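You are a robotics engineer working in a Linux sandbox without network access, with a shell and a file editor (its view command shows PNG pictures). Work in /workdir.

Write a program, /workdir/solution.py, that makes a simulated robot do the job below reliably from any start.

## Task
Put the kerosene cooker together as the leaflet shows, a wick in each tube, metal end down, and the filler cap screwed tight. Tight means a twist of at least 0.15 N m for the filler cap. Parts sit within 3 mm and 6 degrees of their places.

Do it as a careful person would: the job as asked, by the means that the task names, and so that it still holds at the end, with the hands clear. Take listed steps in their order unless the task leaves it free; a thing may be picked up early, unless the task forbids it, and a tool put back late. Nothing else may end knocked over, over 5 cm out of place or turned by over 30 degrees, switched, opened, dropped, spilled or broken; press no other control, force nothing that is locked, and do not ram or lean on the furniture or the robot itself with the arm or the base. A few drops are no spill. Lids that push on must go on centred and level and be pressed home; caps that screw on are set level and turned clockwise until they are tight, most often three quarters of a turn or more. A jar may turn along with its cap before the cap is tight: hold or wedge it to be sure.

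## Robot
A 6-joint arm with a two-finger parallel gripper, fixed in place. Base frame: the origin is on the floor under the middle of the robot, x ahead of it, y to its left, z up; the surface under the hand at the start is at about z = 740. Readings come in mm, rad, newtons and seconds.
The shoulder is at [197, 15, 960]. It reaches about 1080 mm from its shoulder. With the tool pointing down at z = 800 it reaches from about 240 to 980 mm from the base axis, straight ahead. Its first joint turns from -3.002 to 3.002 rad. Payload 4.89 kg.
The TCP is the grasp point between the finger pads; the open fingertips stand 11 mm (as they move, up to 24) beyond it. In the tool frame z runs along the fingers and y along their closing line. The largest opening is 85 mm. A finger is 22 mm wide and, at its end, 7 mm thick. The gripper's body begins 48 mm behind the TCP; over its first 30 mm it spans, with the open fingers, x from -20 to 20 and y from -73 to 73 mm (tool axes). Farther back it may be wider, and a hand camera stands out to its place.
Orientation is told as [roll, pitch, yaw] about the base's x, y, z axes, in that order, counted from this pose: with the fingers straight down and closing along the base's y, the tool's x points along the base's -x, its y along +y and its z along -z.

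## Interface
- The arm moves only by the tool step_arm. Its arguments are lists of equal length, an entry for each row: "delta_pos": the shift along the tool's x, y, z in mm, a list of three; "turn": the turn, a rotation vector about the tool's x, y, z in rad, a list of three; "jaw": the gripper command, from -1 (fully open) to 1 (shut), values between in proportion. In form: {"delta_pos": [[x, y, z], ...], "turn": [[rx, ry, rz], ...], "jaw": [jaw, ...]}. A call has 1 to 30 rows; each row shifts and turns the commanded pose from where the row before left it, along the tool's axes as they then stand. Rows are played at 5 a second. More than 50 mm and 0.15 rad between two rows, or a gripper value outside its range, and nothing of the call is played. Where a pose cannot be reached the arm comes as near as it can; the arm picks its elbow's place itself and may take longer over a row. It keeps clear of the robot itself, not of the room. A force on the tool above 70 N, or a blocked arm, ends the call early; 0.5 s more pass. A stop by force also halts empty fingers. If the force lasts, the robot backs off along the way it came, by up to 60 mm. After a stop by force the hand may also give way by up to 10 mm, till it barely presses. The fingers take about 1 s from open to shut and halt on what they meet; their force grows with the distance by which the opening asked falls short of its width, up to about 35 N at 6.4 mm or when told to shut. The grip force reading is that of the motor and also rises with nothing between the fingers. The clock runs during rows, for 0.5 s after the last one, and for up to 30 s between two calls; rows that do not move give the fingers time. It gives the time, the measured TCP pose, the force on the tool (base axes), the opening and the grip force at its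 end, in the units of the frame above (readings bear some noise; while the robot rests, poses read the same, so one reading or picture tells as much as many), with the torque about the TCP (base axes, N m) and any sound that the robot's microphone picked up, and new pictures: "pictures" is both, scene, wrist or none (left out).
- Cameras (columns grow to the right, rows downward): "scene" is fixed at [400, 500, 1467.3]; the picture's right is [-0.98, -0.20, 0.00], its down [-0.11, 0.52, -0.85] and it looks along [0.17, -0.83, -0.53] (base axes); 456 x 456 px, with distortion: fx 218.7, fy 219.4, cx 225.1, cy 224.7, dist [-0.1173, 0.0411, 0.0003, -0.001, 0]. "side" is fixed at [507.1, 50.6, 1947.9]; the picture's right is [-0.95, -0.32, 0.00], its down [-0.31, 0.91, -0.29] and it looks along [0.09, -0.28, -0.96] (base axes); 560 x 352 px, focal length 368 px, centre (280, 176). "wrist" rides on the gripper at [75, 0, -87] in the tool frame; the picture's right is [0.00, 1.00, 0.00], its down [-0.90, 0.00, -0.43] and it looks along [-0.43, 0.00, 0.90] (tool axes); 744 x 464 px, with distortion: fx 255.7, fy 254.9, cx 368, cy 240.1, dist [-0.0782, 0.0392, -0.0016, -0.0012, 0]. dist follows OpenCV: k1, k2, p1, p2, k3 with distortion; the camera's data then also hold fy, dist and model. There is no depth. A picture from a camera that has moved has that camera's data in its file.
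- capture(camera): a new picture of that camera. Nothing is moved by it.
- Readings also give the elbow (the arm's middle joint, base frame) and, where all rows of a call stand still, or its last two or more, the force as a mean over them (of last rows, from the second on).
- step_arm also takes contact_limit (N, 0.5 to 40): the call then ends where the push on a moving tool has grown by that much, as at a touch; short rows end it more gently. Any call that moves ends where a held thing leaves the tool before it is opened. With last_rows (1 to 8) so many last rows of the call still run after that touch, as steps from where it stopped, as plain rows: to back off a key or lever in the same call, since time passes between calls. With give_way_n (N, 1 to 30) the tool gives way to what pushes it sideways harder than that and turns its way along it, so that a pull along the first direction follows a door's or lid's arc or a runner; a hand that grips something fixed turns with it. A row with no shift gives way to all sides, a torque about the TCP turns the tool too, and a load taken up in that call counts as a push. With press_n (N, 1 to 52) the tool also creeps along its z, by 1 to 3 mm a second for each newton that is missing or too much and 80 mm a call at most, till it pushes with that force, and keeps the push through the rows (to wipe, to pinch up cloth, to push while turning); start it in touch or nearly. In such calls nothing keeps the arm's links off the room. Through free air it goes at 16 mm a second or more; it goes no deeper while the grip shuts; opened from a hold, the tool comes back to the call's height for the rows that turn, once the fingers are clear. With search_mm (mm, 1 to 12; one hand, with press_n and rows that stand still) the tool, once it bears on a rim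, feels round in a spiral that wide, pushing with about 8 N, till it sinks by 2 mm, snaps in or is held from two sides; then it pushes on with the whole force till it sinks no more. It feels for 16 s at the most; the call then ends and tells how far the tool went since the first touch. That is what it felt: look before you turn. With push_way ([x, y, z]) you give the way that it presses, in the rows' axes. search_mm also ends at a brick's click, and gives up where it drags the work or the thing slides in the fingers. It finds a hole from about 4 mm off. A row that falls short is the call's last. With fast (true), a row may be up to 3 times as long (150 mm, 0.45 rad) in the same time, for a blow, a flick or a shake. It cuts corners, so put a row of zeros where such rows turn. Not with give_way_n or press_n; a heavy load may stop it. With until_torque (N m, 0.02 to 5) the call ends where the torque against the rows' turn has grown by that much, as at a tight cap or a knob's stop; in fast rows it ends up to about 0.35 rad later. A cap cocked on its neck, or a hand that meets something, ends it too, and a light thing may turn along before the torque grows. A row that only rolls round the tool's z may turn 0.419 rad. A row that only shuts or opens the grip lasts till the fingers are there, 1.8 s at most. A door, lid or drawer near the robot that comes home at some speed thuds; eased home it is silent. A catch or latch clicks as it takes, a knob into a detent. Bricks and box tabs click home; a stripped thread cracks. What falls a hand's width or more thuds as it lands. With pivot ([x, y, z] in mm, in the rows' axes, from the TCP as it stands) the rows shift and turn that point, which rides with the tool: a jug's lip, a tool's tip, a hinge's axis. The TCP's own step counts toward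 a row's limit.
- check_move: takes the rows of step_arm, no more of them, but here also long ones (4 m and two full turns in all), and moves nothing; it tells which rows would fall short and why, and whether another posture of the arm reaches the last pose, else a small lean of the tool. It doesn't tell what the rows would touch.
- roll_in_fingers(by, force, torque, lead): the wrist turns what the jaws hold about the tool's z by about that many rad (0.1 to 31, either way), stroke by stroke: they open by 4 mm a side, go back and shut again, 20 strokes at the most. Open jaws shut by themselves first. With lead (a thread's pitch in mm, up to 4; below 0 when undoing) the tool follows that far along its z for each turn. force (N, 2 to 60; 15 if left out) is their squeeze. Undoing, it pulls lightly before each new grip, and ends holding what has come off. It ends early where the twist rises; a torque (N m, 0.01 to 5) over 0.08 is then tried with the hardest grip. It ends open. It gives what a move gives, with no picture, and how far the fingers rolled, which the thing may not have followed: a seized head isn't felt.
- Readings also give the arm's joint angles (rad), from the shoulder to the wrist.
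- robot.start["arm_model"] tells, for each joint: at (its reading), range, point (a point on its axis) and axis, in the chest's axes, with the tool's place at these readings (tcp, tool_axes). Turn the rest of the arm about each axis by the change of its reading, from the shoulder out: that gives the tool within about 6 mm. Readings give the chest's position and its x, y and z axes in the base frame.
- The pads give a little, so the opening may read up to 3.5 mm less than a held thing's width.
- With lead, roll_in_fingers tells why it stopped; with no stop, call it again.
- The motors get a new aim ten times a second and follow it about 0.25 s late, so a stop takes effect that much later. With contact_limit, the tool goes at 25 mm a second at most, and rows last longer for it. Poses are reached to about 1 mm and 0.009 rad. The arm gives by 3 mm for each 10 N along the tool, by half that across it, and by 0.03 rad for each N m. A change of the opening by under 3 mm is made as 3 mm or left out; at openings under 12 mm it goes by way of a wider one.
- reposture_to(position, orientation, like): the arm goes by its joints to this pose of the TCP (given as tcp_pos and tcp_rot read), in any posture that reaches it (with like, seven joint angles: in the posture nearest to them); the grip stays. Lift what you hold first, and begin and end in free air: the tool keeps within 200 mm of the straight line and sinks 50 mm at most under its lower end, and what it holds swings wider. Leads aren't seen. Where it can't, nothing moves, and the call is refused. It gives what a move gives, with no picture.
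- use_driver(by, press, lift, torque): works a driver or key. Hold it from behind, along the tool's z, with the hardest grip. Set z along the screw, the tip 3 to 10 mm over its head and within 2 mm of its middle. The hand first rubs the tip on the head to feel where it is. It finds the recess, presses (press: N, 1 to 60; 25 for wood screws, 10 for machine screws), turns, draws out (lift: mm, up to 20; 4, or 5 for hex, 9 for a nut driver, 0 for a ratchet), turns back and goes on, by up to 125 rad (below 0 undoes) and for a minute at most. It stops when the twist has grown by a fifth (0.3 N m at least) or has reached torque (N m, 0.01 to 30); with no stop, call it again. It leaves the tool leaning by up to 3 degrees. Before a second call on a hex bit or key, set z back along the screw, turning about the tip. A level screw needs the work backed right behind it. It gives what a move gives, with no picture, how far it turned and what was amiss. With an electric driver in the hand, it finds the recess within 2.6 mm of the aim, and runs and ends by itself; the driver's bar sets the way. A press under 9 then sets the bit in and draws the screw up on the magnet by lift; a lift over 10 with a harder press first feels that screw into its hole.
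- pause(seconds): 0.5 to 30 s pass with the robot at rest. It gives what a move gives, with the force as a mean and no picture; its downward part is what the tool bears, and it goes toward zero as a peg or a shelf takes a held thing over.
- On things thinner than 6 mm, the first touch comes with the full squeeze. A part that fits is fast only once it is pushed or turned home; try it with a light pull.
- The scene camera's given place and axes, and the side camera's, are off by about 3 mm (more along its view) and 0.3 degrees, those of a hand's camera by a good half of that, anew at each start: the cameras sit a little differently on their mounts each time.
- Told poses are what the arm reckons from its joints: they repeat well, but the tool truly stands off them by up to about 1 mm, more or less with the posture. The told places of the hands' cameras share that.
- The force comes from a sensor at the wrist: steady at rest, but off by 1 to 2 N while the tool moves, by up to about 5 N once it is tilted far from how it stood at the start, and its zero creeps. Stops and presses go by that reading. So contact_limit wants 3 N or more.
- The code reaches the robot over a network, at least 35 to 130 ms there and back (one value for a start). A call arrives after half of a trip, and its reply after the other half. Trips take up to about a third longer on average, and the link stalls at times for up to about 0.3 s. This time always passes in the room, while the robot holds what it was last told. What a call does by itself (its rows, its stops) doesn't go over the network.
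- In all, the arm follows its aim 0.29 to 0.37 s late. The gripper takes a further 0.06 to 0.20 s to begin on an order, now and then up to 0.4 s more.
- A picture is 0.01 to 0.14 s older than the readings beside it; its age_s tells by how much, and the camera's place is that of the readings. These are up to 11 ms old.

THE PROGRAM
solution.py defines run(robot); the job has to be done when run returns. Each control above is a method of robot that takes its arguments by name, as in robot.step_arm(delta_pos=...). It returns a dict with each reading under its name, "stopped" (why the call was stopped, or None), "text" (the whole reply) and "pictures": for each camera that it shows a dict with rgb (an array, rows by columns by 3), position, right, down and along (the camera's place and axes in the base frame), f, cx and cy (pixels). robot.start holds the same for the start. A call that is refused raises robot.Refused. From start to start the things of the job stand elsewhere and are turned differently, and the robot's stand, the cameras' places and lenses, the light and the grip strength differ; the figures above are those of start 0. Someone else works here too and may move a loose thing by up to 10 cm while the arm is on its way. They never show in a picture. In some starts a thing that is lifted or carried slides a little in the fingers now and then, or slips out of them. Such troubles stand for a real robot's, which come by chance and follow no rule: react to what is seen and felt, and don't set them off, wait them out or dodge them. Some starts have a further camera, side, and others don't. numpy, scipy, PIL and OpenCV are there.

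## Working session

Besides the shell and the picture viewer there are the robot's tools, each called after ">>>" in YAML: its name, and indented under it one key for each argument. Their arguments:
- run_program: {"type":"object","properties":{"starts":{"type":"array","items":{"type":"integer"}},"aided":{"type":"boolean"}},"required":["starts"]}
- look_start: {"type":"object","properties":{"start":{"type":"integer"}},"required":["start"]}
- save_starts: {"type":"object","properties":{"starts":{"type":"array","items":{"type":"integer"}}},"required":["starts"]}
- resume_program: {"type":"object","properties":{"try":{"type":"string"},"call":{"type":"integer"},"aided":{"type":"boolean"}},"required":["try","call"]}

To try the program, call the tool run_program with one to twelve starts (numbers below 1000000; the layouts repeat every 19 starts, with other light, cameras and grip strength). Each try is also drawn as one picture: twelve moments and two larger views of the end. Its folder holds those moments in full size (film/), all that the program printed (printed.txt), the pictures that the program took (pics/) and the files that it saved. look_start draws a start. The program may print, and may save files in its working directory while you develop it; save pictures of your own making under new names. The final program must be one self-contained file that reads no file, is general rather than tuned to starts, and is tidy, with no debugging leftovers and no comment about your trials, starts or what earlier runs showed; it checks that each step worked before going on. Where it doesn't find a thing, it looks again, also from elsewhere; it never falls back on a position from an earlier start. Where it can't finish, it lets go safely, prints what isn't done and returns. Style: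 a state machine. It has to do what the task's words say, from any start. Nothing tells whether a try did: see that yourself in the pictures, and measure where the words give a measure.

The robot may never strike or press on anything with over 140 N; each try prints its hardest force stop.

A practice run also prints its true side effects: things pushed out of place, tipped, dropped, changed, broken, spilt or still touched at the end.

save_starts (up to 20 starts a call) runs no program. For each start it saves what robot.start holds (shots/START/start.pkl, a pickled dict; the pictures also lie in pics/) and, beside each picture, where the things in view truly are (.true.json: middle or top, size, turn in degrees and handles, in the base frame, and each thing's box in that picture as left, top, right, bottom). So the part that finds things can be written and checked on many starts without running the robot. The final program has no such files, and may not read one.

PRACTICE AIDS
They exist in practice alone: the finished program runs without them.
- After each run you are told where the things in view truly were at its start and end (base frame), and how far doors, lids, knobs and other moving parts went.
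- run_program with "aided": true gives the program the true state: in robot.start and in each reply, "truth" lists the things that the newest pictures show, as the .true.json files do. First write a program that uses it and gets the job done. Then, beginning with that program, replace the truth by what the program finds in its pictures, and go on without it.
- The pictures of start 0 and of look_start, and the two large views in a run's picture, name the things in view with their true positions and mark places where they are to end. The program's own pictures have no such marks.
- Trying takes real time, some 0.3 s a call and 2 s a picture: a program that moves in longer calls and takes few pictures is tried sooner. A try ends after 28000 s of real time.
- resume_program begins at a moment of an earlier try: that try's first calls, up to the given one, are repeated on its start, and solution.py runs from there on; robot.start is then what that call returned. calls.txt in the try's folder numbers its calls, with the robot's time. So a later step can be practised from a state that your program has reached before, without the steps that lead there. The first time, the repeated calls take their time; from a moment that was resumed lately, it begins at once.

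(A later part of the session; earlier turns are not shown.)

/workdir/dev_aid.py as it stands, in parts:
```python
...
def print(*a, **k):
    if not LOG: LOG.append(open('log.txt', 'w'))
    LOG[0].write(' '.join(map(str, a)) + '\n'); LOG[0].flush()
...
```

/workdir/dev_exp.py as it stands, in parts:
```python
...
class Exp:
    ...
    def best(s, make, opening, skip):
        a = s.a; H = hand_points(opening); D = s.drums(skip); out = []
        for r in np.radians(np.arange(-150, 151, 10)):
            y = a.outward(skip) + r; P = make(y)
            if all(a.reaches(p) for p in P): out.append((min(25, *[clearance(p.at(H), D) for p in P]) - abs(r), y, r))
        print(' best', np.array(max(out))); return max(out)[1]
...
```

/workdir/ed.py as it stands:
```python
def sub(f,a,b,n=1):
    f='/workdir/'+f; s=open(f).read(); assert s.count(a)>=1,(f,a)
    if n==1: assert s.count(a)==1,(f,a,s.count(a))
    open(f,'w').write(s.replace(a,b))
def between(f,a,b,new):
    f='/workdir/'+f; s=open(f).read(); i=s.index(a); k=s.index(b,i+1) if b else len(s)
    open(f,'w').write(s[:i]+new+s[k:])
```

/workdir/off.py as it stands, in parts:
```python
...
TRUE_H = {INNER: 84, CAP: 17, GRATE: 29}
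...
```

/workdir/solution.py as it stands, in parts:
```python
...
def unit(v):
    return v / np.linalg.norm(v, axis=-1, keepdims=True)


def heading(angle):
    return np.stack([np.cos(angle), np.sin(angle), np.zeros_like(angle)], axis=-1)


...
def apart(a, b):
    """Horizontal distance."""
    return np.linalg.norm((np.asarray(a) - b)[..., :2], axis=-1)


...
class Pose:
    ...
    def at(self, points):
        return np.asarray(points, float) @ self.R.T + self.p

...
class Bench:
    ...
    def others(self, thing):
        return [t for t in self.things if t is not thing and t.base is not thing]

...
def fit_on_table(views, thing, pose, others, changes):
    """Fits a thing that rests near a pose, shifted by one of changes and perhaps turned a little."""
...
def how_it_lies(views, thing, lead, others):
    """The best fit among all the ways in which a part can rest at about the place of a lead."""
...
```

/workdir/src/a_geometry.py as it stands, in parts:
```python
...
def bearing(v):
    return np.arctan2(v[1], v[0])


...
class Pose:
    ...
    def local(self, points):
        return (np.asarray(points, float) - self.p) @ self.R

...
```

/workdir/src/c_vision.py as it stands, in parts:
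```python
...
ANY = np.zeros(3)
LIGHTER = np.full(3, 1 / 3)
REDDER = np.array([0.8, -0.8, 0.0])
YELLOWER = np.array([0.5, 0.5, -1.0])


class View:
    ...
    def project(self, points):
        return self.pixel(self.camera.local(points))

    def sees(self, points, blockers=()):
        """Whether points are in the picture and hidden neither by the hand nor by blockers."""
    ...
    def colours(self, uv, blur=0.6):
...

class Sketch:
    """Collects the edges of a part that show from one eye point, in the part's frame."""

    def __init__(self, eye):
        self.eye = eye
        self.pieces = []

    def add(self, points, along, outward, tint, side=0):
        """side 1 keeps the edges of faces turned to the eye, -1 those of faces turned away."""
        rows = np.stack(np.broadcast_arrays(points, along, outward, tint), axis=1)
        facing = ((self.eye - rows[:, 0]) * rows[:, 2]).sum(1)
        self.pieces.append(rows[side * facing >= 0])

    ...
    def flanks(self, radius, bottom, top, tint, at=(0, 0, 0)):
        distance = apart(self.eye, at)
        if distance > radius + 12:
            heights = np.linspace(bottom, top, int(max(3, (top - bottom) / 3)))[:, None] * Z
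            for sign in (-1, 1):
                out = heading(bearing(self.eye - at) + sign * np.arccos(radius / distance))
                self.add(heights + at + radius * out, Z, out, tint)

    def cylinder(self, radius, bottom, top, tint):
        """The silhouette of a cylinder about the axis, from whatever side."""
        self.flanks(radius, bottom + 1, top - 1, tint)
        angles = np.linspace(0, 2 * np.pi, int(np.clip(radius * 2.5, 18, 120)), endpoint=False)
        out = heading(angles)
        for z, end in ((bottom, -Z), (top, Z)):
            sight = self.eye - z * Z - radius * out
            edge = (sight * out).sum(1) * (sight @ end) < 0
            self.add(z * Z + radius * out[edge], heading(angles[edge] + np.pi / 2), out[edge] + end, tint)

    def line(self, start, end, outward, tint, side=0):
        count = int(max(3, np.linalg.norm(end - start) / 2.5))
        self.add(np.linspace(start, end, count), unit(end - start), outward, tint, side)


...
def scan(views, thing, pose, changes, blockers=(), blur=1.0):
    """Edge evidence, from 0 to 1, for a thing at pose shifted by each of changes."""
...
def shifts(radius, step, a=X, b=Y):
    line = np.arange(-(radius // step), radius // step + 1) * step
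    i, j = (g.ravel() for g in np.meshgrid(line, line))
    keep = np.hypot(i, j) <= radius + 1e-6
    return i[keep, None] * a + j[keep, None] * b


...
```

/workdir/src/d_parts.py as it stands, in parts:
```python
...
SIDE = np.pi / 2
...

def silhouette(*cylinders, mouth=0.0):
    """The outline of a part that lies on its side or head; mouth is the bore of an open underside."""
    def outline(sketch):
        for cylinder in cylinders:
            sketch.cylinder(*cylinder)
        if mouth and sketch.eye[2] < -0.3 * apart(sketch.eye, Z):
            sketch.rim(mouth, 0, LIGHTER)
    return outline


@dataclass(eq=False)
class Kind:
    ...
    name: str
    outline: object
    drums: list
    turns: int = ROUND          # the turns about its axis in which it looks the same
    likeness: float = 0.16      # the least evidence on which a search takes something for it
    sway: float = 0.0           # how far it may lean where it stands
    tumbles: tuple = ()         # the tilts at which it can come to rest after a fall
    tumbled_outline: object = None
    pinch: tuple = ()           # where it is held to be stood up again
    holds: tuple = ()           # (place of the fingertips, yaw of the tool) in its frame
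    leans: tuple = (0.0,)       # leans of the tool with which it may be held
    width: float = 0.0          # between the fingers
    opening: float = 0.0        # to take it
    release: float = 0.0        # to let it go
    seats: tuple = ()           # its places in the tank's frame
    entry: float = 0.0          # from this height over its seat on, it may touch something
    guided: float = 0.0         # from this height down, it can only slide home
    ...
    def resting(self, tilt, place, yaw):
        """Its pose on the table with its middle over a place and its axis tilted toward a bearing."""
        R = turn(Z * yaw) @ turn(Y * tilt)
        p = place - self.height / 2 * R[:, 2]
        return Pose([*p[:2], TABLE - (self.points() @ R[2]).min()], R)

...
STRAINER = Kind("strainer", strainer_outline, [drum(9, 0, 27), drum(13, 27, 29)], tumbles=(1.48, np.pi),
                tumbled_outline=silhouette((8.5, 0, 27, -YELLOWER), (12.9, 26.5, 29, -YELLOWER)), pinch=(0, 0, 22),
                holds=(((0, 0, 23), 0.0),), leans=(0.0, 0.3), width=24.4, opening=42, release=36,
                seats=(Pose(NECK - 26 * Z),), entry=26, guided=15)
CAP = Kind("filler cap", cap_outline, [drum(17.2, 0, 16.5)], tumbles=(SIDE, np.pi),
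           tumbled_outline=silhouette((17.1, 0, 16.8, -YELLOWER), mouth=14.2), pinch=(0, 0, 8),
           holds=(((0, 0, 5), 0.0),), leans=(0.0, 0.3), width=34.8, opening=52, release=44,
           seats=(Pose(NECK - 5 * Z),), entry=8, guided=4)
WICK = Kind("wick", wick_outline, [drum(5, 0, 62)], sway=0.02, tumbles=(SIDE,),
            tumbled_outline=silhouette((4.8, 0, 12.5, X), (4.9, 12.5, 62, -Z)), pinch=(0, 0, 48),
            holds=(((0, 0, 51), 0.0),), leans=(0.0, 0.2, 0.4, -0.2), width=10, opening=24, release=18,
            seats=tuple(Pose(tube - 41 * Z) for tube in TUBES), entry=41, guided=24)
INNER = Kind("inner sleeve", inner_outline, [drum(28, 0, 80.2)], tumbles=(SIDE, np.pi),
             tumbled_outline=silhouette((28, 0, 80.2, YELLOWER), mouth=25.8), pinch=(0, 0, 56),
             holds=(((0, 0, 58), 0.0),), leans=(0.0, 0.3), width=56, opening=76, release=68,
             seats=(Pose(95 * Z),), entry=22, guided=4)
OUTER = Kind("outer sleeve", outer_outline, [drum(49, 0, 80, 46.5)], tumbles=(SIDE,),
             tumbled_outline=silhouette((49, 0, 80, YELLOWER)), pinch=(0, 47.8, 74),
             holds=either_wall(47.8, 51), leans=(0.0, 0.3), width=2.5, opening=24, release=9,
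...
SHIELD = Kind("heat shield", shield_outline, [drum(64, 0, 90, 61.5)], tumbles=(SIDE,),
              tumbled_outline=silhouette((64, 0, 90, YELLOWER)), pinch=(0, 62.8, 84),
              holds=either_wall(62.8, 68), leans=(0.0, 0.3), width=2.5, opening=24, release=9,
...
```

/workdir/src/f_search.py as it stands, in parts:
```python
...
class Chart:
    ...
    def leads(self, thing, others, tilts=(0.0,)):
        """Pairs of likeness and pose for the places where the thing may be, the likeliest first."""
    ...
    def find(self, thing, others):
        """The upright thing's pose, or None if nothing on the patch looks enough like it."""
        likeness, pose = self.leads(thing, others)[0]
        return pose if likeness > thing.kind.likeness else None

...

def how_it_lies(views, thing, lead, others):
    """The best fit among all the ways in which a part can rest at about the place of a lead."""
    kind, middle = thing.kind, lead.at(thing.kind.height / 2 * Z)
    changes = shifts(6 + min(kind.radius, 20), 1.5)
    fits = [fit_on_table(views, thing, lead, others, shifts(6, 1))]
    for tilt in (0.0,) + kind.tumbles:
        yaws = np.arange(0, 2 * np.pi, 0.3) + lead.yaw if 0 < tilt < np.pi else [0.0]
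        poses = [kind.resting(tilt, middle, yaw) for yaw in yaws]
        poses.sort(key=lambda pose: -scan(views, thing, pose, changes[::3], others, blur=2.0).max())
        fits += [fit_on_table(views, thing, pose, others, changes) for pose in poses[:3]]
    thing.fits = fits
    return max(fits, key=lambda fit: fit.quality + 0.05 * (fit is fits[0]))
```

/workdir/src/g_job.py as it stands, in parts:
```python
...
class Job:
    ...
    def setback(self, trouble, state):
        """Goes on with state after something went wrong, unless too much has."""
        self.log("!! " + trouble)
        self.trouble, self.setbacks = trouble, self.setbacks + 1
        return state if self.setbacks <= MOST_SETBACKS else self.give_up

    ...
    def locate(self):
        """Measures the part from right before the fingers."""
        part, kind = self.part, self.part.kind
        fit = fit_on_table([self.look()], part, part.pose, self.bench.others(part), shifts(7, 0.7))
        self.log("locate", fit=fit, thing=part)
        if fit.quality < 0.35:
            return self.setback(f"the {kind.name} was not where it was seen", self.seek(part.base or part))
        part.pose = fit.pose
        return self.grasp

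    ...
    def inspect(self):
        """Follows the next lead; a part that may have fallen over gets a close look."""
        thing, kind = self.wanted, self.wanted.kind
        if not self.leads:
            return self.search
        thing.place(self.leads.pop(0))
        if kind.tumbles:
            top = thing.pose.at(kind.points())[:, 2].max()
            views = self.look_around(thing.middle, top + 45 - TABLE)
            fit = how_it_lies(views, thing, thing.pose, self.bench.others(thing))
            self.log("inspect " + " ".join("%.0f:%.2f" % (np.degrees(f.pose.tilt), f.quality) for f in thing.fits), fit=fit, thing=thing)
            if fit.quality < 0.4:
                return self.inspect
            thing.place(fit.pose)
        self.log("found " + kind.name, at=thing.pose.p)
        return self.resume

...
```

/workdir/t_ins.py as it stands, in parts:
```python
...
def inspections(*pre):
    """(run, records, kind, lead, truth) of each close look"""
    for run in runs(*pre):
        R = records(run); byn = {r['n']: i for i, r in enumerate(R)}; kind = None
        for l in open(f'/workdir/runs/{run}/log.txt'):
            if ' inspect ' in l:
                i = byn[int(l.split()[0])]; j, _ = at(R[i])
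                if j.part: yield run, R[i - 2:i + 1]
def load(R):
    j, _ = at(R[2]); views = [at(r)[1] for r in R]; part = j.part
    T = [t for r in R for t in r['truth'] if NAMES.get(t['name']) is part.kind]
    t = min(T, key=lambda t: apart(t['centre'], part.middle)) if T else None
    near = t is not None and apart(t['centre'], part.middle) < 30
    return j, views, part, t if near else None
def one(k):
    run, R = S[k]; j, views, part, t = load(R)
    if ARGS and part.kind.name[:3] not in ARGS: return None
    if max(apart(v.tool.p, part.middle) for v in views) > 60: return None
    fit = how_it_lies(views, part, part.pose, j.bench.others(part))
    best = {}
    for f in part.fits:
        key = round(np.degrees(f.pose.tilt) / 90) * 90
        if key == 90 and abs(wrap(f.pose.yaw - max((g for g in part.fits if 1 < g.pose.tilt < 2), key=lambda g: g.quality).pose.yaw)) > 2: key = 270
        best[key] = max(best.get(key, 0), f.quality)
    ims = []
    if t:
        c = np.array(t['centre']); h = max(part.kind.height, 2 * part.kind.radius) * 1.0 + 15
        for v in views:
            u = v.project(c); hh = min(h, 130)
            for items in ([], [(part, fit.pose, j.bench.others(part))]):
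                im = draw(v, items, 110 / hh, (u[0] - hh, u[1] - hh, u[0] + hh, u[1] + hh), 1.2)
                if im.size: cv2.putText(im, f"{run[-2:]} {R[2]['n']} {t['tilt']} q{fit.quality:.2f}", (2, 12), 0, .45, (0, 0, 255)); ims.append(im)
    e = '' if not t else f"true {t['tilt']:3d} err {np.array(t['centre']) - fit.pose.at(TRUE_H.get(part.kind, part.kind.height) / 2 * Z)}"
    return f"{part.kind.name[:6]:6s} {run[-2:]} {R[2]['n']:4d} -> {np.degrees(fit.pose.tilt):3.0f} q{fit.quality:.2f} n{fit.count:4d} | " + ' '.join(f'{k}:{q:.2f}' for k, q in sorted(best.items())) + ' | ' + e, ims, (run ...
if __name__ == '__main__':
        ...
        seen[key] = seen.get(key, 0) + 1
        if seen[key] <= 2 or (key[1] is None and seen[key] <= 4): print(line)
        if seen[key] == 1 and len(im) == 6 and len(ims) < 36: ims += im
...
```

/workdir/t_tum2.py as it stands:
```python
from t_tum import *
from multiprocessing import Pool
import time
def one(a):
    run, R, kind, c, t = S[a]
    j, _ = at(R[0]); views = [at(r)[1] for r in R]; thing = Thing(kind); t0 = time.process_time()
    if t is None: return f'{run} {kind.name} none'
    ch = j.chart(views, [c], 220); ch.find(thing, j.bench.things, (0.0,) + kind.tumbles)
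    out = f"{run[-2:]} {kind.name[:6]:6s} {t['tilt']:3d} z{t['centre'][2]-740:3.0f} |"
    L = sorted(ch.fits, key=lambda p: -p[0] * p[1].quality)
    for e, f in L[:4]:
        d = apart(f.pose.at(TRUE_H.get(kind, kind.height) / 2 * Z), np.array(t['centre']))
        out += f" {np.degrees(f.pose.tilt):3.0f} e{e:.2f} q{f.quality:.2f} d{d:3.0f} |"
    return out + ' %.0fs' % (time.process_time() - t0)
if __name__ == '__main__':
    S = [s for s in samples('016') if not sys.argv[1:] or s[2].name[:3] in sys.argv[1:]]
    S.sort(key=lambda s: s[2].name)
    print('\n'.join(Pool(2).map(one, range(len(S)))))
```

View /tmp/a.png

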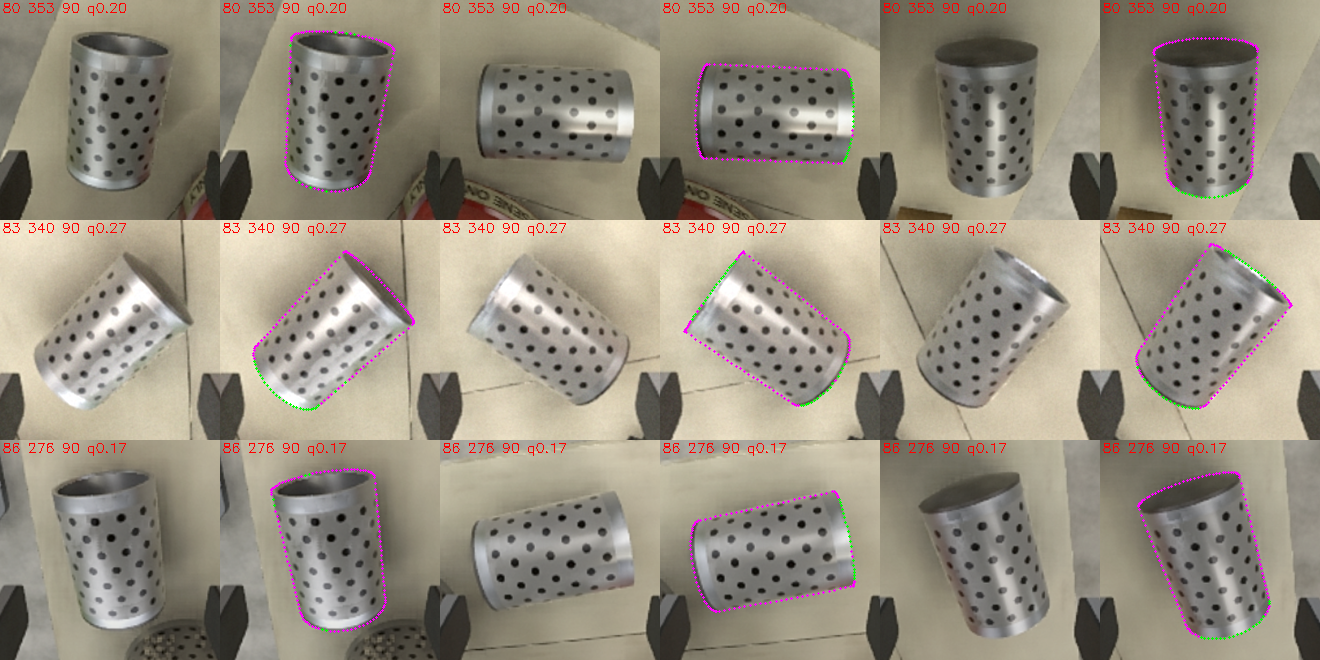

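```bash
cd /workdir; python3 - <<'E'
from ed import *
between('src/c_vision.py', "    def cylinder(", "    def line(", '''    def cylinder(self, radius, bottom, top, tint):
        """A cylinder about the axis, from whatever side."""
        self.flanks(radius, bottom + 1, top - 1, tint)
        angles = np.linspace(0, 2 * np.pi, int(np.clip(radius * 2.5, 18, 120)), endpoint=False)
        out, along = heading(angles), heading(angles + np.pi / 2)
        for z, end in ((bottom, -Z), (top, Z)):
            sight = self.eye - z * Z - radius * out
            side_shows, end_shows = (sight * out).sum(1) > 0, sight @ end > 0
            for edge, change in ((side_shows ^ end_shows, tint), (side_shows & end_shows, ANY)):
                self.add(z * Z + radius * out[edge], along[edge], out[edge] + end, change)

''')
between('src/d_parts.py', "def silhouette(", "@dataclass", '''def cylinders(*pieces):
    """The outline of a part that lies on its side or stands on its head."""
    def outline(sketch):
        for piece in pieces:
            sketch.cylinder(*piece)
    return outline


''')
s = open('/workdir/src/d_parts.py').read().replace('silhouette(', 'cylinders(').replace(', mouth=14.2)', ')').replace(', mouth=25.8)', ')')
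open('/workdir/src/d_parts.py', 'w').write(s)
E
./build.sh dev.py
cat > t_ins2.py <<'E'
from t_ins import *
import solution
def variants(kind):
    if kind is STRAINER: return {f'{n}{r}': cylinders((r, 0, 27, t), (12.9, 27, 29, t)) for n, t in (('Y', -YELLOWER), ('A', ANY), ('B', Z)) for r in (8.5, 9.0)}
    if kind is CAP: return {f'{n}{r}': cylinders((r, 0, 16.5, t)) for n, t in (('Y', -YELLOWER), ('A', ANY), ('B', Z)) for r in (17.1, 16.7)}
    if kind is INNER: return {f'{n}{r}': cylinders((r, 0, 80.2, t)) for n, t in (('Y', YELLOWER), ('A', ANY), ('R', X - Z)) for r in (28, 27.6)}
    if kind is WICK: return {f'{n}': cylinders((4.8, 0, 12.5, a), (4.9, 12.5, 62, b)) for n, a, b in (('old', X, -Z), ('AA', ANY, ANY), ('L-Z', LIGHTER, -Z), ('L-L', LIGHTER, -LIGHTER))}
def rough(views, pose, kind):
    out = []
    for z, end in ((0, -1), (kind.height, 1)):
        disc = pose.at(shifts(0.75 * kind.radius, 1.5) + z * Z)
        for v in views:
            f = end * unit(v.camera.p - pose.at(z * Z)) @ pose.R[:, 2]; seen = v.sees(disc, OTH)
            if f > 0.08 and seen.mean() > .6:
                L = v.colours(v.project(disc[seen]), 1.0).mean(1); out.append(f"{'top' if end > 0 else 'bot'}({f:.2f}) {L.std() / L.mean():.2f}")
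    return ' '.join(out)
def two(k):
    global OTH
    run, R = S[k]; j, views, part, t = load(R); kind = part.kind; OTH = others = j.bench.others(part)
    if max(apart(v.tool.p, part.middle) for v in views) > 60 or not variants(kind): return None
    fit = how_it_lies(views, part, part.pose, others); pose = fit.pose
    tumbled = t and t['tilt'] > 5
    if tumbled: pose = max((f for f in part.fits if abs(np.degrees(f.pose.tilt) - t['tilt']) < 20), key=lambda f: f.quality).pose
    elif not t: pose = max((f for f in part.fits if f.pose.tumbled), key=lambda f: f.quality).pose
    line = f"{kind.name[:6]:6s} true {t['tilt'] if t else -1:3d} {run[-2:]} {R[2]['n']:4d} up {max(f.quality for f in part.fits if not f.pose.tumbled):.2f} |"; keep = kind.tumbled_outline
    if pose.tumbled:
        for n, o in variants(kind).items():
            kind.tumbled_outline = o; line += f' {n} {fit_on_table(views, part, pose, others, shifts(2, 1)).quality:.2f}'
        kind.tumbled_outline = keep
    if t and kind in (CAP, INNER): line += ' | ' + rough(views, pose, kind)
    return line, (run, kind.name, None if not t else (tuple(t['centre']), t['tilt']))
if __name__ == '__main__':
    S = list(inspections(*sys.argv[1].split(','))); seen = {}
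    for line, key in sorted((o for o in Pool(2).map(two, range(len(S))) if o), key=lambda o: o[0]):
        seen[key] = seen.get(key, 0) + 1
        if seen[key] <= (1 if key[2] else 2): print(line)
E
python3 t_ins2.py 017
```

```text
filler true   0 83  115 up 0.84 | | top(0.87) 0.03 top(0.91) 0.02 top(0.86) 0.09
filler true   0 83  195 up 0.84 | | top(0.87) 0.01 top(0.87) 0.02 top(0.87) 0.09
filler true   0 86  153 up 0.75 | | top(0.87) 0.01 top(0.87) 0.05 top(0.87) 0.07
filler true  -1 81  202 up 0.07 | Y17.1 0.07 Y16.7 0.09 A17.1 0.13 A16.7 0.13 B17.1 0.06 B16.7 0.07
filler true  -1 81  234 up 0.20 | Y17.1 0.38 Y16.7 0.39 A17.1 0.46 A16.7 0.47 B17.1 0.45 B16.7 0.44
filler true  88 86  129 up 0.15 | Y17.1 0.69 Y16.7 0.70 A17.1 0.71 A16.7 0.75 B17.1 0.72 B16.7 0.76 | top(0.41) 0.29
filler true  90 83  169 up 0.19 | Y17.1 0.61 Y16.7 0.59 A17.1 0.68 A16.7 0.67 B17.1 0.74 B16.7 0.68 | top(0.40) 0.31
filler true 180 81  193 up 0.34 | Y17.1 0.38 Y16.7 0.38 A17.1 0.70 A16.7 0.56 B17.1 0.74 B16.7 0.59 | bot(0.88) 0.27 bot(0.94) 0.20
filler true 180 83  143 up 0.46 | Y17.1 0.76 Y16.7 0.58 A17.1 0.80 A16.7 0.56 B17.1 0.81 B16.7 0.57 | bot(0.88) 0.34 bot(0.90) 0.15 bot(0.87) 0.14
filler true 180 86  101 up 0.49 | Y17.1 0.76 Y16.7 0.54 A17.1 0.80 A16.7 0.47 B17.1 0.58 B16.7 0.40 | bot(0.93) 0.22 bot(0.91) 0.18 bot(0.93) 0.14
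inner  true  -1 80  362 up 0.08 | Y28 0.01 Y27.6 0.01 A28 0.03 A27.6 0.03 R28 0.01 R27.6 0.01
inner  true  -1 80  405 up 0.07 | Y28 0.03 Y27.6 0.04 A28 0.05 A27.6 0.07 R28 0.04 R27.6 0.04
inner  true  -1 83  350 up 0.06 | Y28 0.04 Y27.6 0.05 A28 0.10 A27.6 0.10 R28 0.05 R27.6 0.05
inner  true  -1 83  359 up 0.13 | Y28 0.06 Y27.6 0.06 A28 0.10 A27.6 0.10 R28 0.06 R27.6 0.07
inner  true  -1 86  286 up 0.13 | Y28 0.05 Y27.6 0.05 A28 0.08 A27.6 0.08 R28 0.05 R27.6 0.05
inner  true  -1 86  378 up 0.03 | Y28 0.05 Y27.6 0.00 A28 0.12 A27.6 0.12 R28 0.05 R27.6 0.00
inner  true  90 80  353 up 0.17 | Y28 0.23 Y27.6 0.25 A28 0.68 A27.6 0.71 R28 0.26 R27.6 0.30 | bot(0.21) 0.35 top(0.24) 0.06
inner  true  90 83  340 up 0.16 | Y28 0.34 Y27.6 0.38 A28 0.63 A27.6 0.63 R28 0.38 R27.6 0.42 | bot(0.10) 0.08 top(0.13) 0.32
inner  true  90 86  276 up 0.13 | Y28 0.20 Y27.6 0.26 A28 0.60 A27.6 0.63 R28 0.22 R27.6 0.29 | bot(0.19) 0.09 top(0.22) 0.35
strain true   0 81  146 up 0.75 |
strain true   0 83   79 up 0.87 |
strain true   0 86   55 up 0.83 |
strain true  -1 80   80 up 0.14 | Y8.5 0.26 Y9.0 0.22 A8.5 0.46 A9.0 0.40 B8.5 0.50 B9.0 0.43
strain true  -1 81   72 up 0.12 | Y8.5 0.07 Y9.0 0.06 A8.5 0.18 A9.0 0.14 B8.5 0.08 B9.0 0.08
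strain true  84 81  122 up 0.16 | Y8.5 0.35 Y9.0 0.30 A8.5 0.56 A9.0 0.53 B8.5 0.53 B9.0 0.49
strain true  85 80   55 up 0.14 | Y8.5 0.29 Y9.0 0.27 A8.5 0.59 A9.0 0.52 B8.5 0.56 B9.0 0.51
strain true  85 81   54 up 0.18 | Y8.5 0.33 Y9.0 0.27 A8.5 0.41 A9.0 0.35 B8.5 0.40 B9.0 0.32
strain true  85 83   54 up 0.24 | Y8.5 0.42 Y9.0 0.37 A8.5 0.54 A9.0 0.52 B8.5 0.50 B9.0 0.48
wick   true   0 80  305 up 0.58 |
wick   true   0 86  229 up 0.59 |
wick   true  -1 83  269 up 0.50 | old 0.23 AA 0.38 L-Z 0.23 L-L 0.23
wick   true  90 80  246 up 0.17 | old 0.50 AA 0.58 L-Z 0.49 L-L 0.48
wick   true  90 80  275 up 0.12 | old 0.47 AA 0.47 L-Z 0.46 L-L 0.44
wick   true  90 83  241 up 0.20 | old 0.45 AA 0.48 L-Z 0.45 L-L 0.44
wick   true  90 86  201 up 0.18 | old 0.61 AA 0.64 L-Z 0.60 L-L 0.58
```

```bash
cd /workdir; python3 t_ins.py 017 wic leg > /dev/null
```

```text
(no output)
```

View /tmp/a.png

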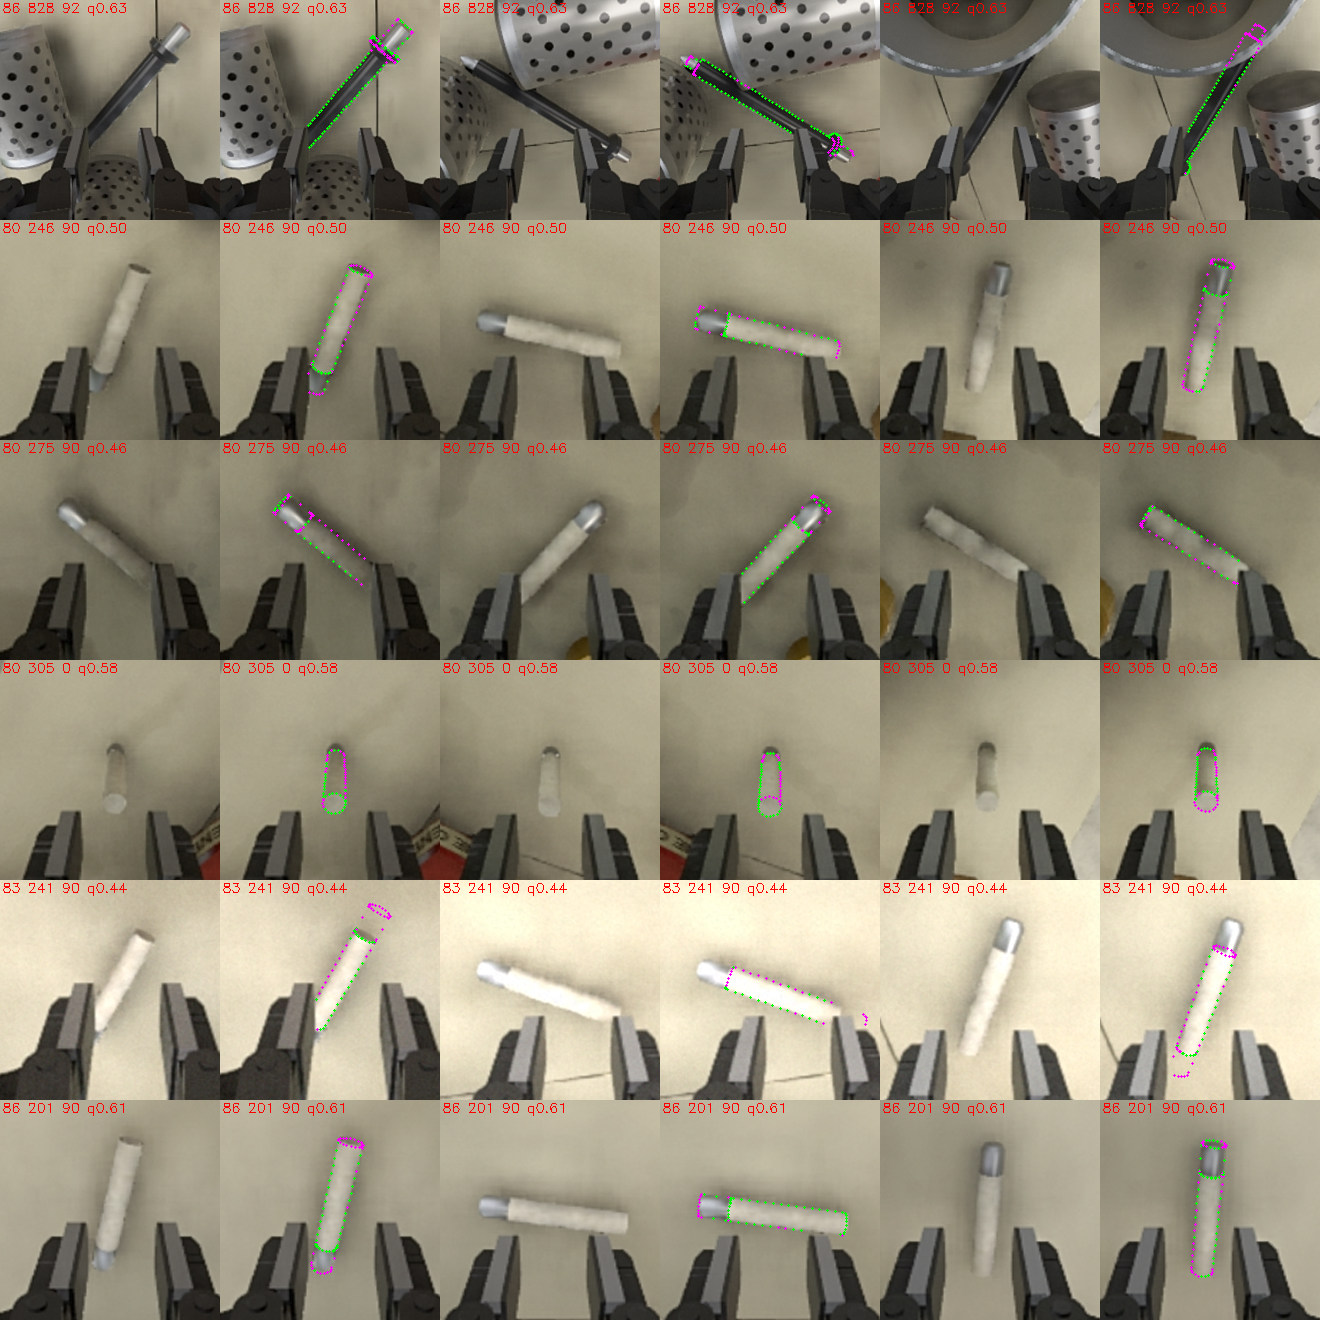

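```bash
cd /workdir; python3 - <<'E'
from ed import *
sub('src/d_parts.py', "@dataclass", '''def open_below(view, kind, pose, blockers):
    """Votes on whether a hollow part is the right way round: its top is plain, its inside mottled."""
    for z, end in ((0, -1), (kind.height, 1)):
        if end * unit(view.camera.p - pose.at(z * Z)) @ pose.R[:, 2] > 0.08:
            grey = view.shades(pose.at(shifts(0.75 * kind.radius, 1.5) + z * Z), blockers).mean(1)
            if len(grey):
                yield end * (0.12 - grey.std() / grey.mean()) / 0.06


def steel_below(view, kind, pose, blockers):
    """Votes on whether a wick is the right way round: its metal end is bluer than its middle."""
    near = kind.radius * heading(bearing(pose.local(view.camera.p)))
    foot, middle, head = (view.shades(pose.at(near + np.arange(z, z + 7)[:, None] * Z), blockers)
                          for z in (3, 28, 52))
    for rgb, sign in ((foot, 1), (head, -1)):
        if len(rgb) and len(middle):
            yield sign * ((unit(middle.mean(0)) - unit(rgb.mean(0))) @ YELLOWER - 0.025) / 0.025


@dataclass''')
sub('src/c_vision.py', '''

class Sketch:''', '''
    def shades(self, points, blockers):
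        """The colours of the points that are in sight; none unless most of them are."""
        seen = self.sees(points, blockers)
        return self.colours(self.project(points), 1.0)[seen & (seen.mean() > 0.6)]


class Sketch:''')
sub('src/d_parts.py', "    pinch: tuple = ()  ", "    ends: object = None         # tells its ends apart, where its outline hardly does\n    pinch: tuple = ()  ")
sub('src/d_parts.py', "cylinders((8.5, 0, 27, -YELLOWER), (12.9, 26.5, 29, -YELLOWER))", "cylinders((8.4, 0, 27, Z), (12.9, 27, 29, Z))")
sub('src/d_parts.py', "cylinders((17.1, 0, 16.8, -YELLOWER)),", "cylinders((17.1, 0, 16.5, Z)), ends=open_below,")
sub('src/d_parts.py', "cylinders((4.8, 0, 12.5, X), (4.9, 12.5, 62, -Z)),", "cylinders((4.8, 0, 12.5, YELLOWER), (4.9, 12.5, 62, -Z)), ends=steel_below,")
sub('src/d_parts.py', "sway=0.02, tumbles=(SIDE,),", "sway=0.02, tumbles=(SIDE, np.pi),")
sub('src/d_parts.py', "cylinders((28, 0, 80.2, YELLOWER)),", "cylinders((27.7, 0, 80.2, ANY)), ends=open_below,")
sub('src/d_parts.py', "(49, 0, 80, YELLOWER)", "(49, 0, 80, ANY)")
sub('src/d_parts.py', "(64, 0, 90, YELLOWER)", "(64, 0, 90, ANY)")
between('src/f_search.py', "def how_it_lies", None, '''def how_it_lies(views, thing, lead, others):
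    """The best fit among all the ways in which a part can rest at about the place of a lead."""
    kind, middle = thing.kind, lead.at(thing.kind.height / 2 * Z)
    changes = shifts(6 + min(kind.height / 3, 20), 1.5)
    fits = [fit_on_table(views, thing, lead, others, shifts(6, 1))]
    for tilt in (0.0,) + kind.tumbles:
        yaws = [0.0]
        if 0 < tilt < np.pi:
            yaw = max(np.arange(0, 2 * np.pi, 0.2) + lead.yaw, key=lambda yaw: scan(
                views, thing, kind.resting(tilt, middle, yaw), changes[::3], others, blur=2.0).max())
            yaws = [yaw, yaw + np.pi]
        fits += [fit_on_table(views, thing, kind.resting(tilt, middle, yaw), others, changes) for yaw in yaws]

    def merit(fit):
        votes = [v for view in views for v in kind.ends(view, kind, fit.pose, others)] if kind.ends else []
        fit.vote = np.clip(votes or 0, -1, 1).mean()
        return fit.quality * (1 + 0.6 * np.clip(votes or 0, -1, 1).mean()) + 0.03 * (fit is fits[0])

    thing.fits = fits
    return max(fits, key=merit)
''')
between('t_ins.py', "    best = {}", "    ims = []", "")
sub('t_ins.py', "' '.join(f'{k}:{q:.2f}' for k, q in sorted(best.items()))", "' '.join(f'{np.degrees(f.pose.tilt):.0f}:{f.quality:.2f}' + (f'({f.vote:.1f})' if part.kind.ends else '') for f in part.fits)")
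sub('t_ins.py', "seen[key] <= 2 or", "seen[key] <= 1 or")
sub('src/g_job.py', '"%.0f:%.2f" % (np.degrees(f.pose.tilt), f.quality)', '"%.0f:%.2f(%.1f)" % (np.degrees(f.pose.tilt), f.quality, f.vote)')
sub('t_tum2.py', "ch.find(thing, j.bench.things, (0.0,) + kind.tumbles)", "L = ch.leads(thing, j.bench.things, (0.0,) + kind.tumbles)")
between('t_tum2.py', "    L = sorted(", "    return out +", """    for l, p in L[:4]:
        d = apart(p.at(TRUE_H.get(kind, kind.height) / 2 * Z), np.array(t['centre']))
        out += f" {np.degrees(p.tilt):3.0f} {l:.2f} d{d:3.0f} |"
""")
E
./build.sh dev.py; python3 t_ins.py 017; python3 t_tum2.py | grep -v "wick     0"
```

```text
filler 81  193 -> 180 q0.73 n 156 | 180:0.73(1.0) 0:0.34(-1.0) 90:0.20(-0.0) 90:0.21(0.0) 180:0.73(1.0) | true 180 err [-0.2  1.8 -0. ]
filler 81  202 -> 180 q0.17 n 140 | 90:0.12(-0.2) 0:0.05(-0.0) 90:0.13(-1.0) 90:0.12(1.0) 180:0.17(0.8) | 
filler 81  234 -> 180 q0.30 n  99 | 90:0.23(-0.7) 0:0.24(0.0) 90:0.28(0.0) 90:0.28(0.0) 180:0.30(0.0) | 
filler 81  242 ->  90 q0.30 n 114 | 90:0.18(-0.1) 0:0.29(0.0) 90:0.30(0.0) 90:0.30(0.0) 180:0.25(0.0) | 
filler 81  371 ->  90 q0.19 n 146 | 0:0.07(-0.1) 0:0.07(-0.2) 90:0.19(-1.0) 90:0.19(1.0) 180:0.13(1.0) | 
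filler 83  115 ->   0 q0.84 n 199 | 0:0.84(0.8) 0:0.84(0.8) 90:0.18(1.0) 90:0.18(-1.0) 180:0.66(-0.8) | true   0 err [ 0.   1.  -0.5]
filler 83  143 -> 180 q0.81 n 203 | 180:0.81(0.6) 0:0.46(-0.6) 90:0.18(-0.4) 90:0.19(0.4) 180:0.81(0.6) | true 180 err [-1.1  1.2 -0. ]
filler 83  169 ->  90 q0.73 n 208 | 90:0.73(0.5) 0:0.19(-0.8) 90:0.73(-0.5) 90:0.73(0.5) 180:0.20(0.9) | true  90 err [-0.1  0.6 -0.2]
filler 83  195 ->   0 q0.84 n 200 | 0:0.84(0.8) 0:0.84(0.8) 90:0.24(-0.3) 90:0.24(0.3) 180:0.61(-0.8) | true   0 err [-0.6  1.2 -0.5]
filler 86  101 -> 180 q0.58 n 182 | 0:0.49(-0.7) 0:0.49(-0.7) 90:0.28(0.7) 90:0.28(-0.7) 180:0.58(0.7) | true 180 err [-1.5  0.7 -0. ]
filler 86  129 ->  90 q0.73 n 161 | 90:0.73(1.0) 0:0.15(-0.6) 90:0.72(-1.0) 90:0.73(1.0) 180:0.16(0.6) | true  88 err [-0.8  0.8 -0.2]
filler 86  153 ->   0 q0.73 n 200 | 0:0.73(0.9) 0:0.75(0.9) 90:0.14(-1.0) 90:0.14(1.0) 180:0.63(-0.9) | true   0 err [-1.8  0.9 -0.5]
inner  80  353 ->  90 q0.69 n 417 | 90:0.69(1.0) 0:0.17(-1.0) 90:0.69(1.0) 90:0.69(-1.0) 180:0.16(1.0) | true  90 err [-2.   0.5 -0. ]
inner  80  362 ->   0 q0.08 n 210 | 0:0.01(0.2) 0:0.08(-0.1) 90:0.04(1.0) 90:0.05(-1.0) 180:0.04(0.1) | 
inner  80  405 ->   0 q0.01 n 210 | 0:0.01(0.3) 0:0.07(-0.5) 90:0.03(0.0) 90:0.03(0.0) 180:0.03(-0.3) | 
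inner  83  340 ->  90 q0.64 n 456 | 90:0.64(-0.8) 0:0.16(-0.8) 90:0.64(-0.8) 90:0.64(0.8) 180:0.19(0.8) | true  90 err [-0.9  1.3 -0. ]
inner  83  350 -> 180 q0.12 n 440 | 0:0.05(0.8) 0:0.06(-0.1) 90:0.09(0.0) 90:0.09(0.0) 180:0.12(0.3) | 
inner  83  359 ->   0 q0.13 n 207 | 0:0.10(0.2) 0:0.13(0.2) 90:0.10(0.4) 90:0.10(-0.4) 180:0.16(-0.2) | 
inner  83  393 ->   0 q0.08 n 210 | 0:0.08(0.5) 0:0.09(-0.2) 90:0.06(0.0) 90:0.06(0.0) 180:0.08(-0.4) | 
inner  86  276 ->  90 q0.61 n 417 | 90:0.60(-0.7) 0:0.13(-0.9) 90:0.61(0.7) 90:0.61(-0.7) 180:0.17(1.0) | true  90 err [-1.2  1.  -0. ]
inner  86  286 -> 180 q0.10 n 340 | 0:0.13(-0.9) 0:0.13(-0.8) 90:0.07(0.0) 90:0.07(0.0) 180:0.10(0.8) | 
inner  86  378 ->  90 q0.03 n 382 | 0:0.01(0.9) 0:0.03(1.0) 90:0.03(1.0) 90:0.03(-1.0) 180:0.06(-0.9) | 
leg    86  828 ->  92 q0.63 n 394 | 92:0.63 0:0.11 92:0.63 92:0.31 | true  92 err [-1.8  0.4  0.6]
strain 80   55 ->  85 q0.56 n 212 | 0:0.13 0:0.14 85:0.56 85:0.26 180:0.25 | true  85 err [-2.1  0.4 -0.8]
strain 80   80 ->  85 q0.35 n  63 | 180:0.31 0:0.14 85:0.35 85:0.23 180:0.31 | 
strain 81   54 ->  85 q0.39 n 186 | 85:0.39 0:0.21 85:0.39 85:0.19 180:0.12 | true  85 err [  0.6 -25.3  -0.8]
strain 81  122 ->  85 q0.53 n 190 | 85:0.53 0:0.16 85:0.53 85:0.23 180:0.22 | true  84 err [ 0.2  1.9 -0.8]
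strain 81  146 ->   0 q0.75 n 153 | 0:0.75 0:0.75 85:0.17 85:0.18 180:0.20 | true   0 err [0.2 1.8 0.5]
strain 83   54 ->  85 q0.49 n 227 | 0:0.22 0:0.24 85:0.49 85:0.28 180:0.23 | true  85 err [-0.   0.5 -0.8]
strain 83   79 ->   0 q0.87 n 153 | 0:0.87 0:0.87 85:0.21 85:0.17 180:0.28 | true   0 err [-0.5  0.7  0.5]
strain 86   55 ->   0 q0.83 n 153 | 0:0.83 0:0.83 85:0.23 85:0.21 180:0.28 | true   0 err [-1.5  1.1 -0.5]
wick   80  246 ->  90 q0.44 n 225 | 90:0.44(1.0) 1:0.24(0.5) 90:0.44(1.0) 90:0.35(-0.1) 180:0.18(-0.5) | true  90 err [-1.4  1.8  0. ]
wick   80  275 ->  90 q0.40 n 187 | 90:0.40(1.0) 2:0.21(-0.8) 90:0.40(1.0) 90:0.37(-0.8) 180:0.09(-0.4) | true  90 err [-2.1  0.6 -0. ]
wick   80  305 ->   0 q0.58 n 170 | 0:0.58(0.1) 0:0.58(0.1) 90:0.09(0.0) 90:0.09(-0.1) 180:0.22(0.3) | true   0 err [-2.1  1.3  0. ]
wick   83  241 ->  90 q0.50 n 199 | 90:0.41(-0.2) 1:0.19(0.0) 90:0.50(0.6) 90:0.25(-0.5) 180:0.15(0.1) | true  90 err [0.4 0.8 0. ]
wick   83  269 -> 180 q0.38 n 243 | 1:0.50(-0.7) 1:0.49(-0.7) 90:0.19(0.1) 90:0.20(0.1) 180:0.38(0.7) | 
wick   86  201 ->  90 q0.53 n 234 | 90:0.53(1.0) 1:0.24(0.5) 90:0.54(1.0) 90:0.47(-0.1) 180:0.14(-0.5) | true  90 err [-1.7  0.6  0. ]
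wick   86  229 ->   1 q0.59 n 170 | 1:0.59(0.1) 1:0.58(0.1) 90:0.10(0.2) 90:0.11(-0.0) 180:0.15(0.2) | true   0 err [-1.4  1.6  0. ]
016_start60 filler cap none
62 filler 180 z  8 | 180 0.59 d  2 |  90 0.09 d 88 | 180 0.08 d159 |   0 0.08 d107 | 1s
66 filler 180 z  8 | 180 0.57 d  3 |  90 0.18 d248 | 180 0.15 d273 | 1s
68 filler   0 z  8 | 180 0.49 d  2 |  90 0.17 d193 |  90 0.17 d 68 | 180 0.11 d110 | 1s
71 filler 180 z  8 | 180 0.46 d  1 |  90 0.15 d 79 |  90 0.12 d161 | 180 0.10 d 60 | 1s
016_start74 filler cap none
60 inner   90 z 27 |  90 0.20 d  1 | 180 0.06 d 24 |  90 0.06 d 82 |   0 0.04 d202 | 2s
62 inner   90 z 28 |  90 0.22 d  3 |  90 0.09 d 26 | 180 0.05 d214 |   0 0.05 d223 | 2s
66 inner   90 z 28 |  90 0.19 d  3 |  90 0.06 d250 |   0 0.04 d216 | 180 0.01 d201 | 2s
68 inner   90 z 28 |  90 0.31 d  4 |  90 0.09 d154 |   0 0.03 d312 | 2s
71 inner    0 z 42 |   0 0.57 d  1 |  90 0.05 d 78 |  90 0.04 d 96 | 180 0.02 d165 | 2s
74 inner   90 z 28 |  90 0.32 d  6 |  90 0.11 d 19 | 180 0.03 d178 | 2s
60 leg     90 z 33 |   0 0.08 d256 |  92 0.07 d 99 |  92 0.05 d 66 |   1 0.03 d 50 | 7s
62 leg     92 z 10 |  92 0.36 d  2 |   1 0.07 d160 |   1 0.05 d242 | 8s
66 leg     92 z 10 |  92 0.20 d  3 |  92 0.11 d 22 |   1 0.07 d155 |   0 0.06 d304 | 7s
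68 leg     92 z 10 |  92 0.39 d  2 |  92 0.15 d 19 |   0 0.04 d 94 |   0 0.02 d253 | 7s
71 leg     53 z 51 |  92 0.12 d 15 |  92 0.09 d140 |   1 0.05 d 47 |   1 0.04 d 94 | 7s
74 leg     92 z 10 |  92 0.33 d  2 |  92 0.16 d 20 |   1 0.04 d233 |   1 0.04 d324 | 7s
60 outer    0 z 40 |   0 0.31 d  0 |  90 0.04 d 84 | 2s
62 outer   90 z 49 |  90 0.23 d  2 |  90 0.04 d170 |   0 0.02 d 45 | 2s
66 outer   79 z 55 |  90 0.07 d  9 |  90 0.04 d330 |   0 0.01 d287 |   0 0.01 d314 | 2s
68 outer    0 z 40 |   0 0.27 d  0 | 2s
71 outer    0 z 40 |   0 0.20 d  1 |   0 0.02 d 19 | 2s
74 outer    0 z 40 |   0 0.28 d  2 |  90 0.07 d 19 | 2s
60 strain  85 z 11 |  85 0.21 d 79 |  85 0.21 d 88 | 180 0.12 d  3 | 180 0.06 d114 | 1s
62 strain  85 z 11 |  85 0.30 d159 |  85 0.18 d 48 | 180 0.10 d 13 | 180 0.06 d 35 | 1s
66 strain 180 z 14 | 180 0.46 d  4 |  85 0.27 d 60 |  85 0.21 d127 |   0 0.09 d 13 | 1s
68 strain  85 z 11 |  85 0.20 d  7 |  85 0.11 d 18 |   0 0.07 d221 | 1s
71 strain  85 z 11 |  85 0.38 d  2 |  85 0.16 d151 | 180 0.10 d234 |   0 0.07 d 18 | 1s
74 strain  85 z 15 |  85 0.18 d 72 |  85 0.18 d 87 | 180 0.13 d191 |   0 0.08 d  6 | 1s
68 wick    90 z  5 |  90 0.25 d  1 |  90 0.07 d145 | 180 0.06 d231 |   0 0.04 d207 | 2s
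```

```bash
cd /workdir; python3 - <<'E'
from ed import *
sub('src/c_vision.py', "YELLOWER = np.array([0.5, 0.5, -1.0])\n", "YELLOWER = np.array([0.5, 0.5, -1.0])\nPALER = np.array([-0.3, -0.3, 1.0])\n")
sub('src/d_parts.py', "cylinders((8.4, 0, 27, Z), (12.9, 27, 29, Z))", "cylinders((8.4, 0, 27, PALER), (12.9, 27, 29, PALER))")
sub('src/d_parts.py', "cylinders((17.1, 0, 16.5, Z))", "cylinders((17.1, 0, 16.5, PALER))")
sub('src/f_search.py', "shifts(6 + min(kind.height / 3, 20), 1.5)", "shifts(26, 1.5)")
sub('src/g_job.py', "if fit.quality < 0.4:", "if fit.quality < 0.35:")
sub('src/g_job.py', """        if fit.quality < 0.35:
            return self.setback(f"the {kind.name} was not where""", """        if fit.quality < (0.25 if self.turning else 0.35):
            return self.setback(f"the {kind.name} was not where""")
E
./build.sh dev.py; python3 t_ins.py 017 str fil| cut -c1-130; python3 t_tum2.py str fil
```

```text
filler 81  193 -> 180 q0.72 n 156 | 180:0.72(1.0) 0:0.34(-1.0) 90:0.15(-1.0) 90:0.14(1.0) 180:0.72(1.0) | true 180 err [-0.2  1.8 
filler 81  202 ->  90 q0.08 n 210 | 90:0.07(-0.2) 0:0.07(-0.2) 90:0.08(0.7) 90:0.08(-0.7) 180:0.07(1.0) | 
filler 81  234 ->  90 q0.48 n 166 | 90:0.20(-0.6) 0:0.20(0.0) 90:0.48(-1.0) 90:0.48(1.0) 180:0.32(0.0) | 
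filler 81  242 ->  90 q0.29 n 134 | 90:0.17(0.1) 0:0.29(0.0) 90:0.29(-0.1) 90:0.29(0.1) 180:0.30(0.0) | 
filler 81  371 ->  90 q0.13 n 198 | 0:0.07(-0.1) 0:0.07(-0.2) 90:0.13(-1.0) 90:0.13(1.0) 180:0.06(1.0) | 
filler 83  115 ->   0 q0.84 n 199 | 0:0.84(0.8) 0:0.84(0.8) 90:0.14(1.0) 90:0.14(-1.0) 180:0.68(-0.8) | true   0 err [ 0.   1.  -0
filler 83  143 -> 180 q0.87 n 203 | 180:0.87(0.6) 0:0.46(-0.6) 90:0.20(-0.2) 90:0.19(0.2) 180:0.86(0.6) | true 180 err [-1.1  1.3 
filler 83  169 ->  90 q0.71 n 208 | 90:0.71(0.5) 0:0.19(-0.8) 90:0.71(-0.5) 90:0.71(0.5) 180:0.16(0.9) | true  90 err [-0.1  0.6 -
filler 83  195 ->   0 q0.84 n 200 | 0:0.84(0.8) 0:0.84(0.8) 90:0.22(0.2) 90:0.22(-0.2) 180:0.62(-0.8) | true   0 err [-0.6  1.2 -0
filler 86  101 -> 180 q0.76 n 182 | 0:0.49(-0.7) 0:0.49(-0.7) 90:0.18(0.4) 90:0.18(-0.4) 180:0.76(0.7) | true 180 err [-1.6  0.7 -
filler 86  129 ->  90 q0.76 n 161 | 90:0.76(1.0) 0:0.15(-0.6) 90:0.76(-1.0) 90:0.76(1.0) 180:0.14(0.7) | true  88 err [-0.8  0.8 -
filler 86  153 ->   0 q0.73 n 200 | 0:0.73(0.9) 0:0.75(0.9) 90:0.13(-1.0) 90:0.13(1.0) 180:0.63(-0.9) | true   0 err [-1.8  0.9 -0
strain 80   55 ->  85 q0.47 n 212 | 0:0.13 0:0.14 85:0.47 85:0.21 180:0.21 | true  85 err [-2.1  0.3 -0.8]
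strain 80   80 ->  85 q0.35 n  63 | 180:0.27 0:0.14 85:0.35 85:0.21 180:0.27 | 
strain 81   54 ->  85 q0.49 n 189 | 85:0.29 0:0.23 85:0.49 85:0.27 180:0.18 | true  85 err [ 1.   1.6 -0.8]
strain 81  122 ->  85 q0.52 n 190 | 85:0.52 0:0.16 85:0.52 85:0.23 180:0.18 | true  84 err [ 0.2  1.9 -0.8]
strain 81  146 ->   0 q0.75 n 153 | 0:0.75 0:0.75 85:0.18 85:0.20 180:0.16 | true   0 err [0.2 1.8 0.5]
strain 83   54 ->  85 q0.50 n 225 | 0:0.22 0:0.24 85:0.50 85:0.27 180:0.18 | true  85 err [-0.3  0.2 -0.8]
strain 83   79 ->   0 q0.87 n 153 | 0:0.87 0:0.87 85:0.18 85:0.16 180:0.23 | true   0 err [-0.5  0.7  0.5]
strain 86   55 ->   0 q0.83 n 153 | 0:0.83 0:0.83 85:0.13 85:0.12 180:0.20 | true   0 err [-1.5  1.1 -0.5]
016_start60 filler cap none
62 filler 180 z  8 | 180 0.55 d  2 | 180 0.12 d104 | 1s
66 filler 180 z  8 | 180 0.56 d  3 | 180 0.12 d267 | 1s
68 filler   0 z  8 | 180 0.47 d  2 |   0 0.06 d139 |  90 0.06 d192 | 180 0.05 d111 | 1s
71 filler 180 z  8 | 180 0.45 d  1 |  90 0.13 d248 |   0 0.07 d102 | 1s
016_start74 filler cap none
60 strain  85 z 11 |  85 0.15 d188 | 180 0.12 d  5 |  85 0.10 d 85 | 2s
62 strain  85 z 11 |  85 0.17 d185 |  85 0.16 d173 | 180 0.11 d  6 |   0 0.05 d101 | 2s
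66 strain 180 z 14 | 180 0.40 d  4 |  85 0.15 d 60 |  85 0.12 d130 |   0 0.09 d 13 | 1s
68 strain  85 z 11 |  85 0.25 d  1 |  85 0.07 d 18 |   0 0.07 d221 | 1s
71 strain  85 z 11 |  85 0.28 d  2 |   0 0.07 d 18 |   0 0.06 d177 |  85 0.05 d149 | 1s
74 strain  85 z 15 |  85 0.14 d 85 |  85 0.12 d110 |   0 0.08 d  6 | 180 0.08 d192 | 1s
```

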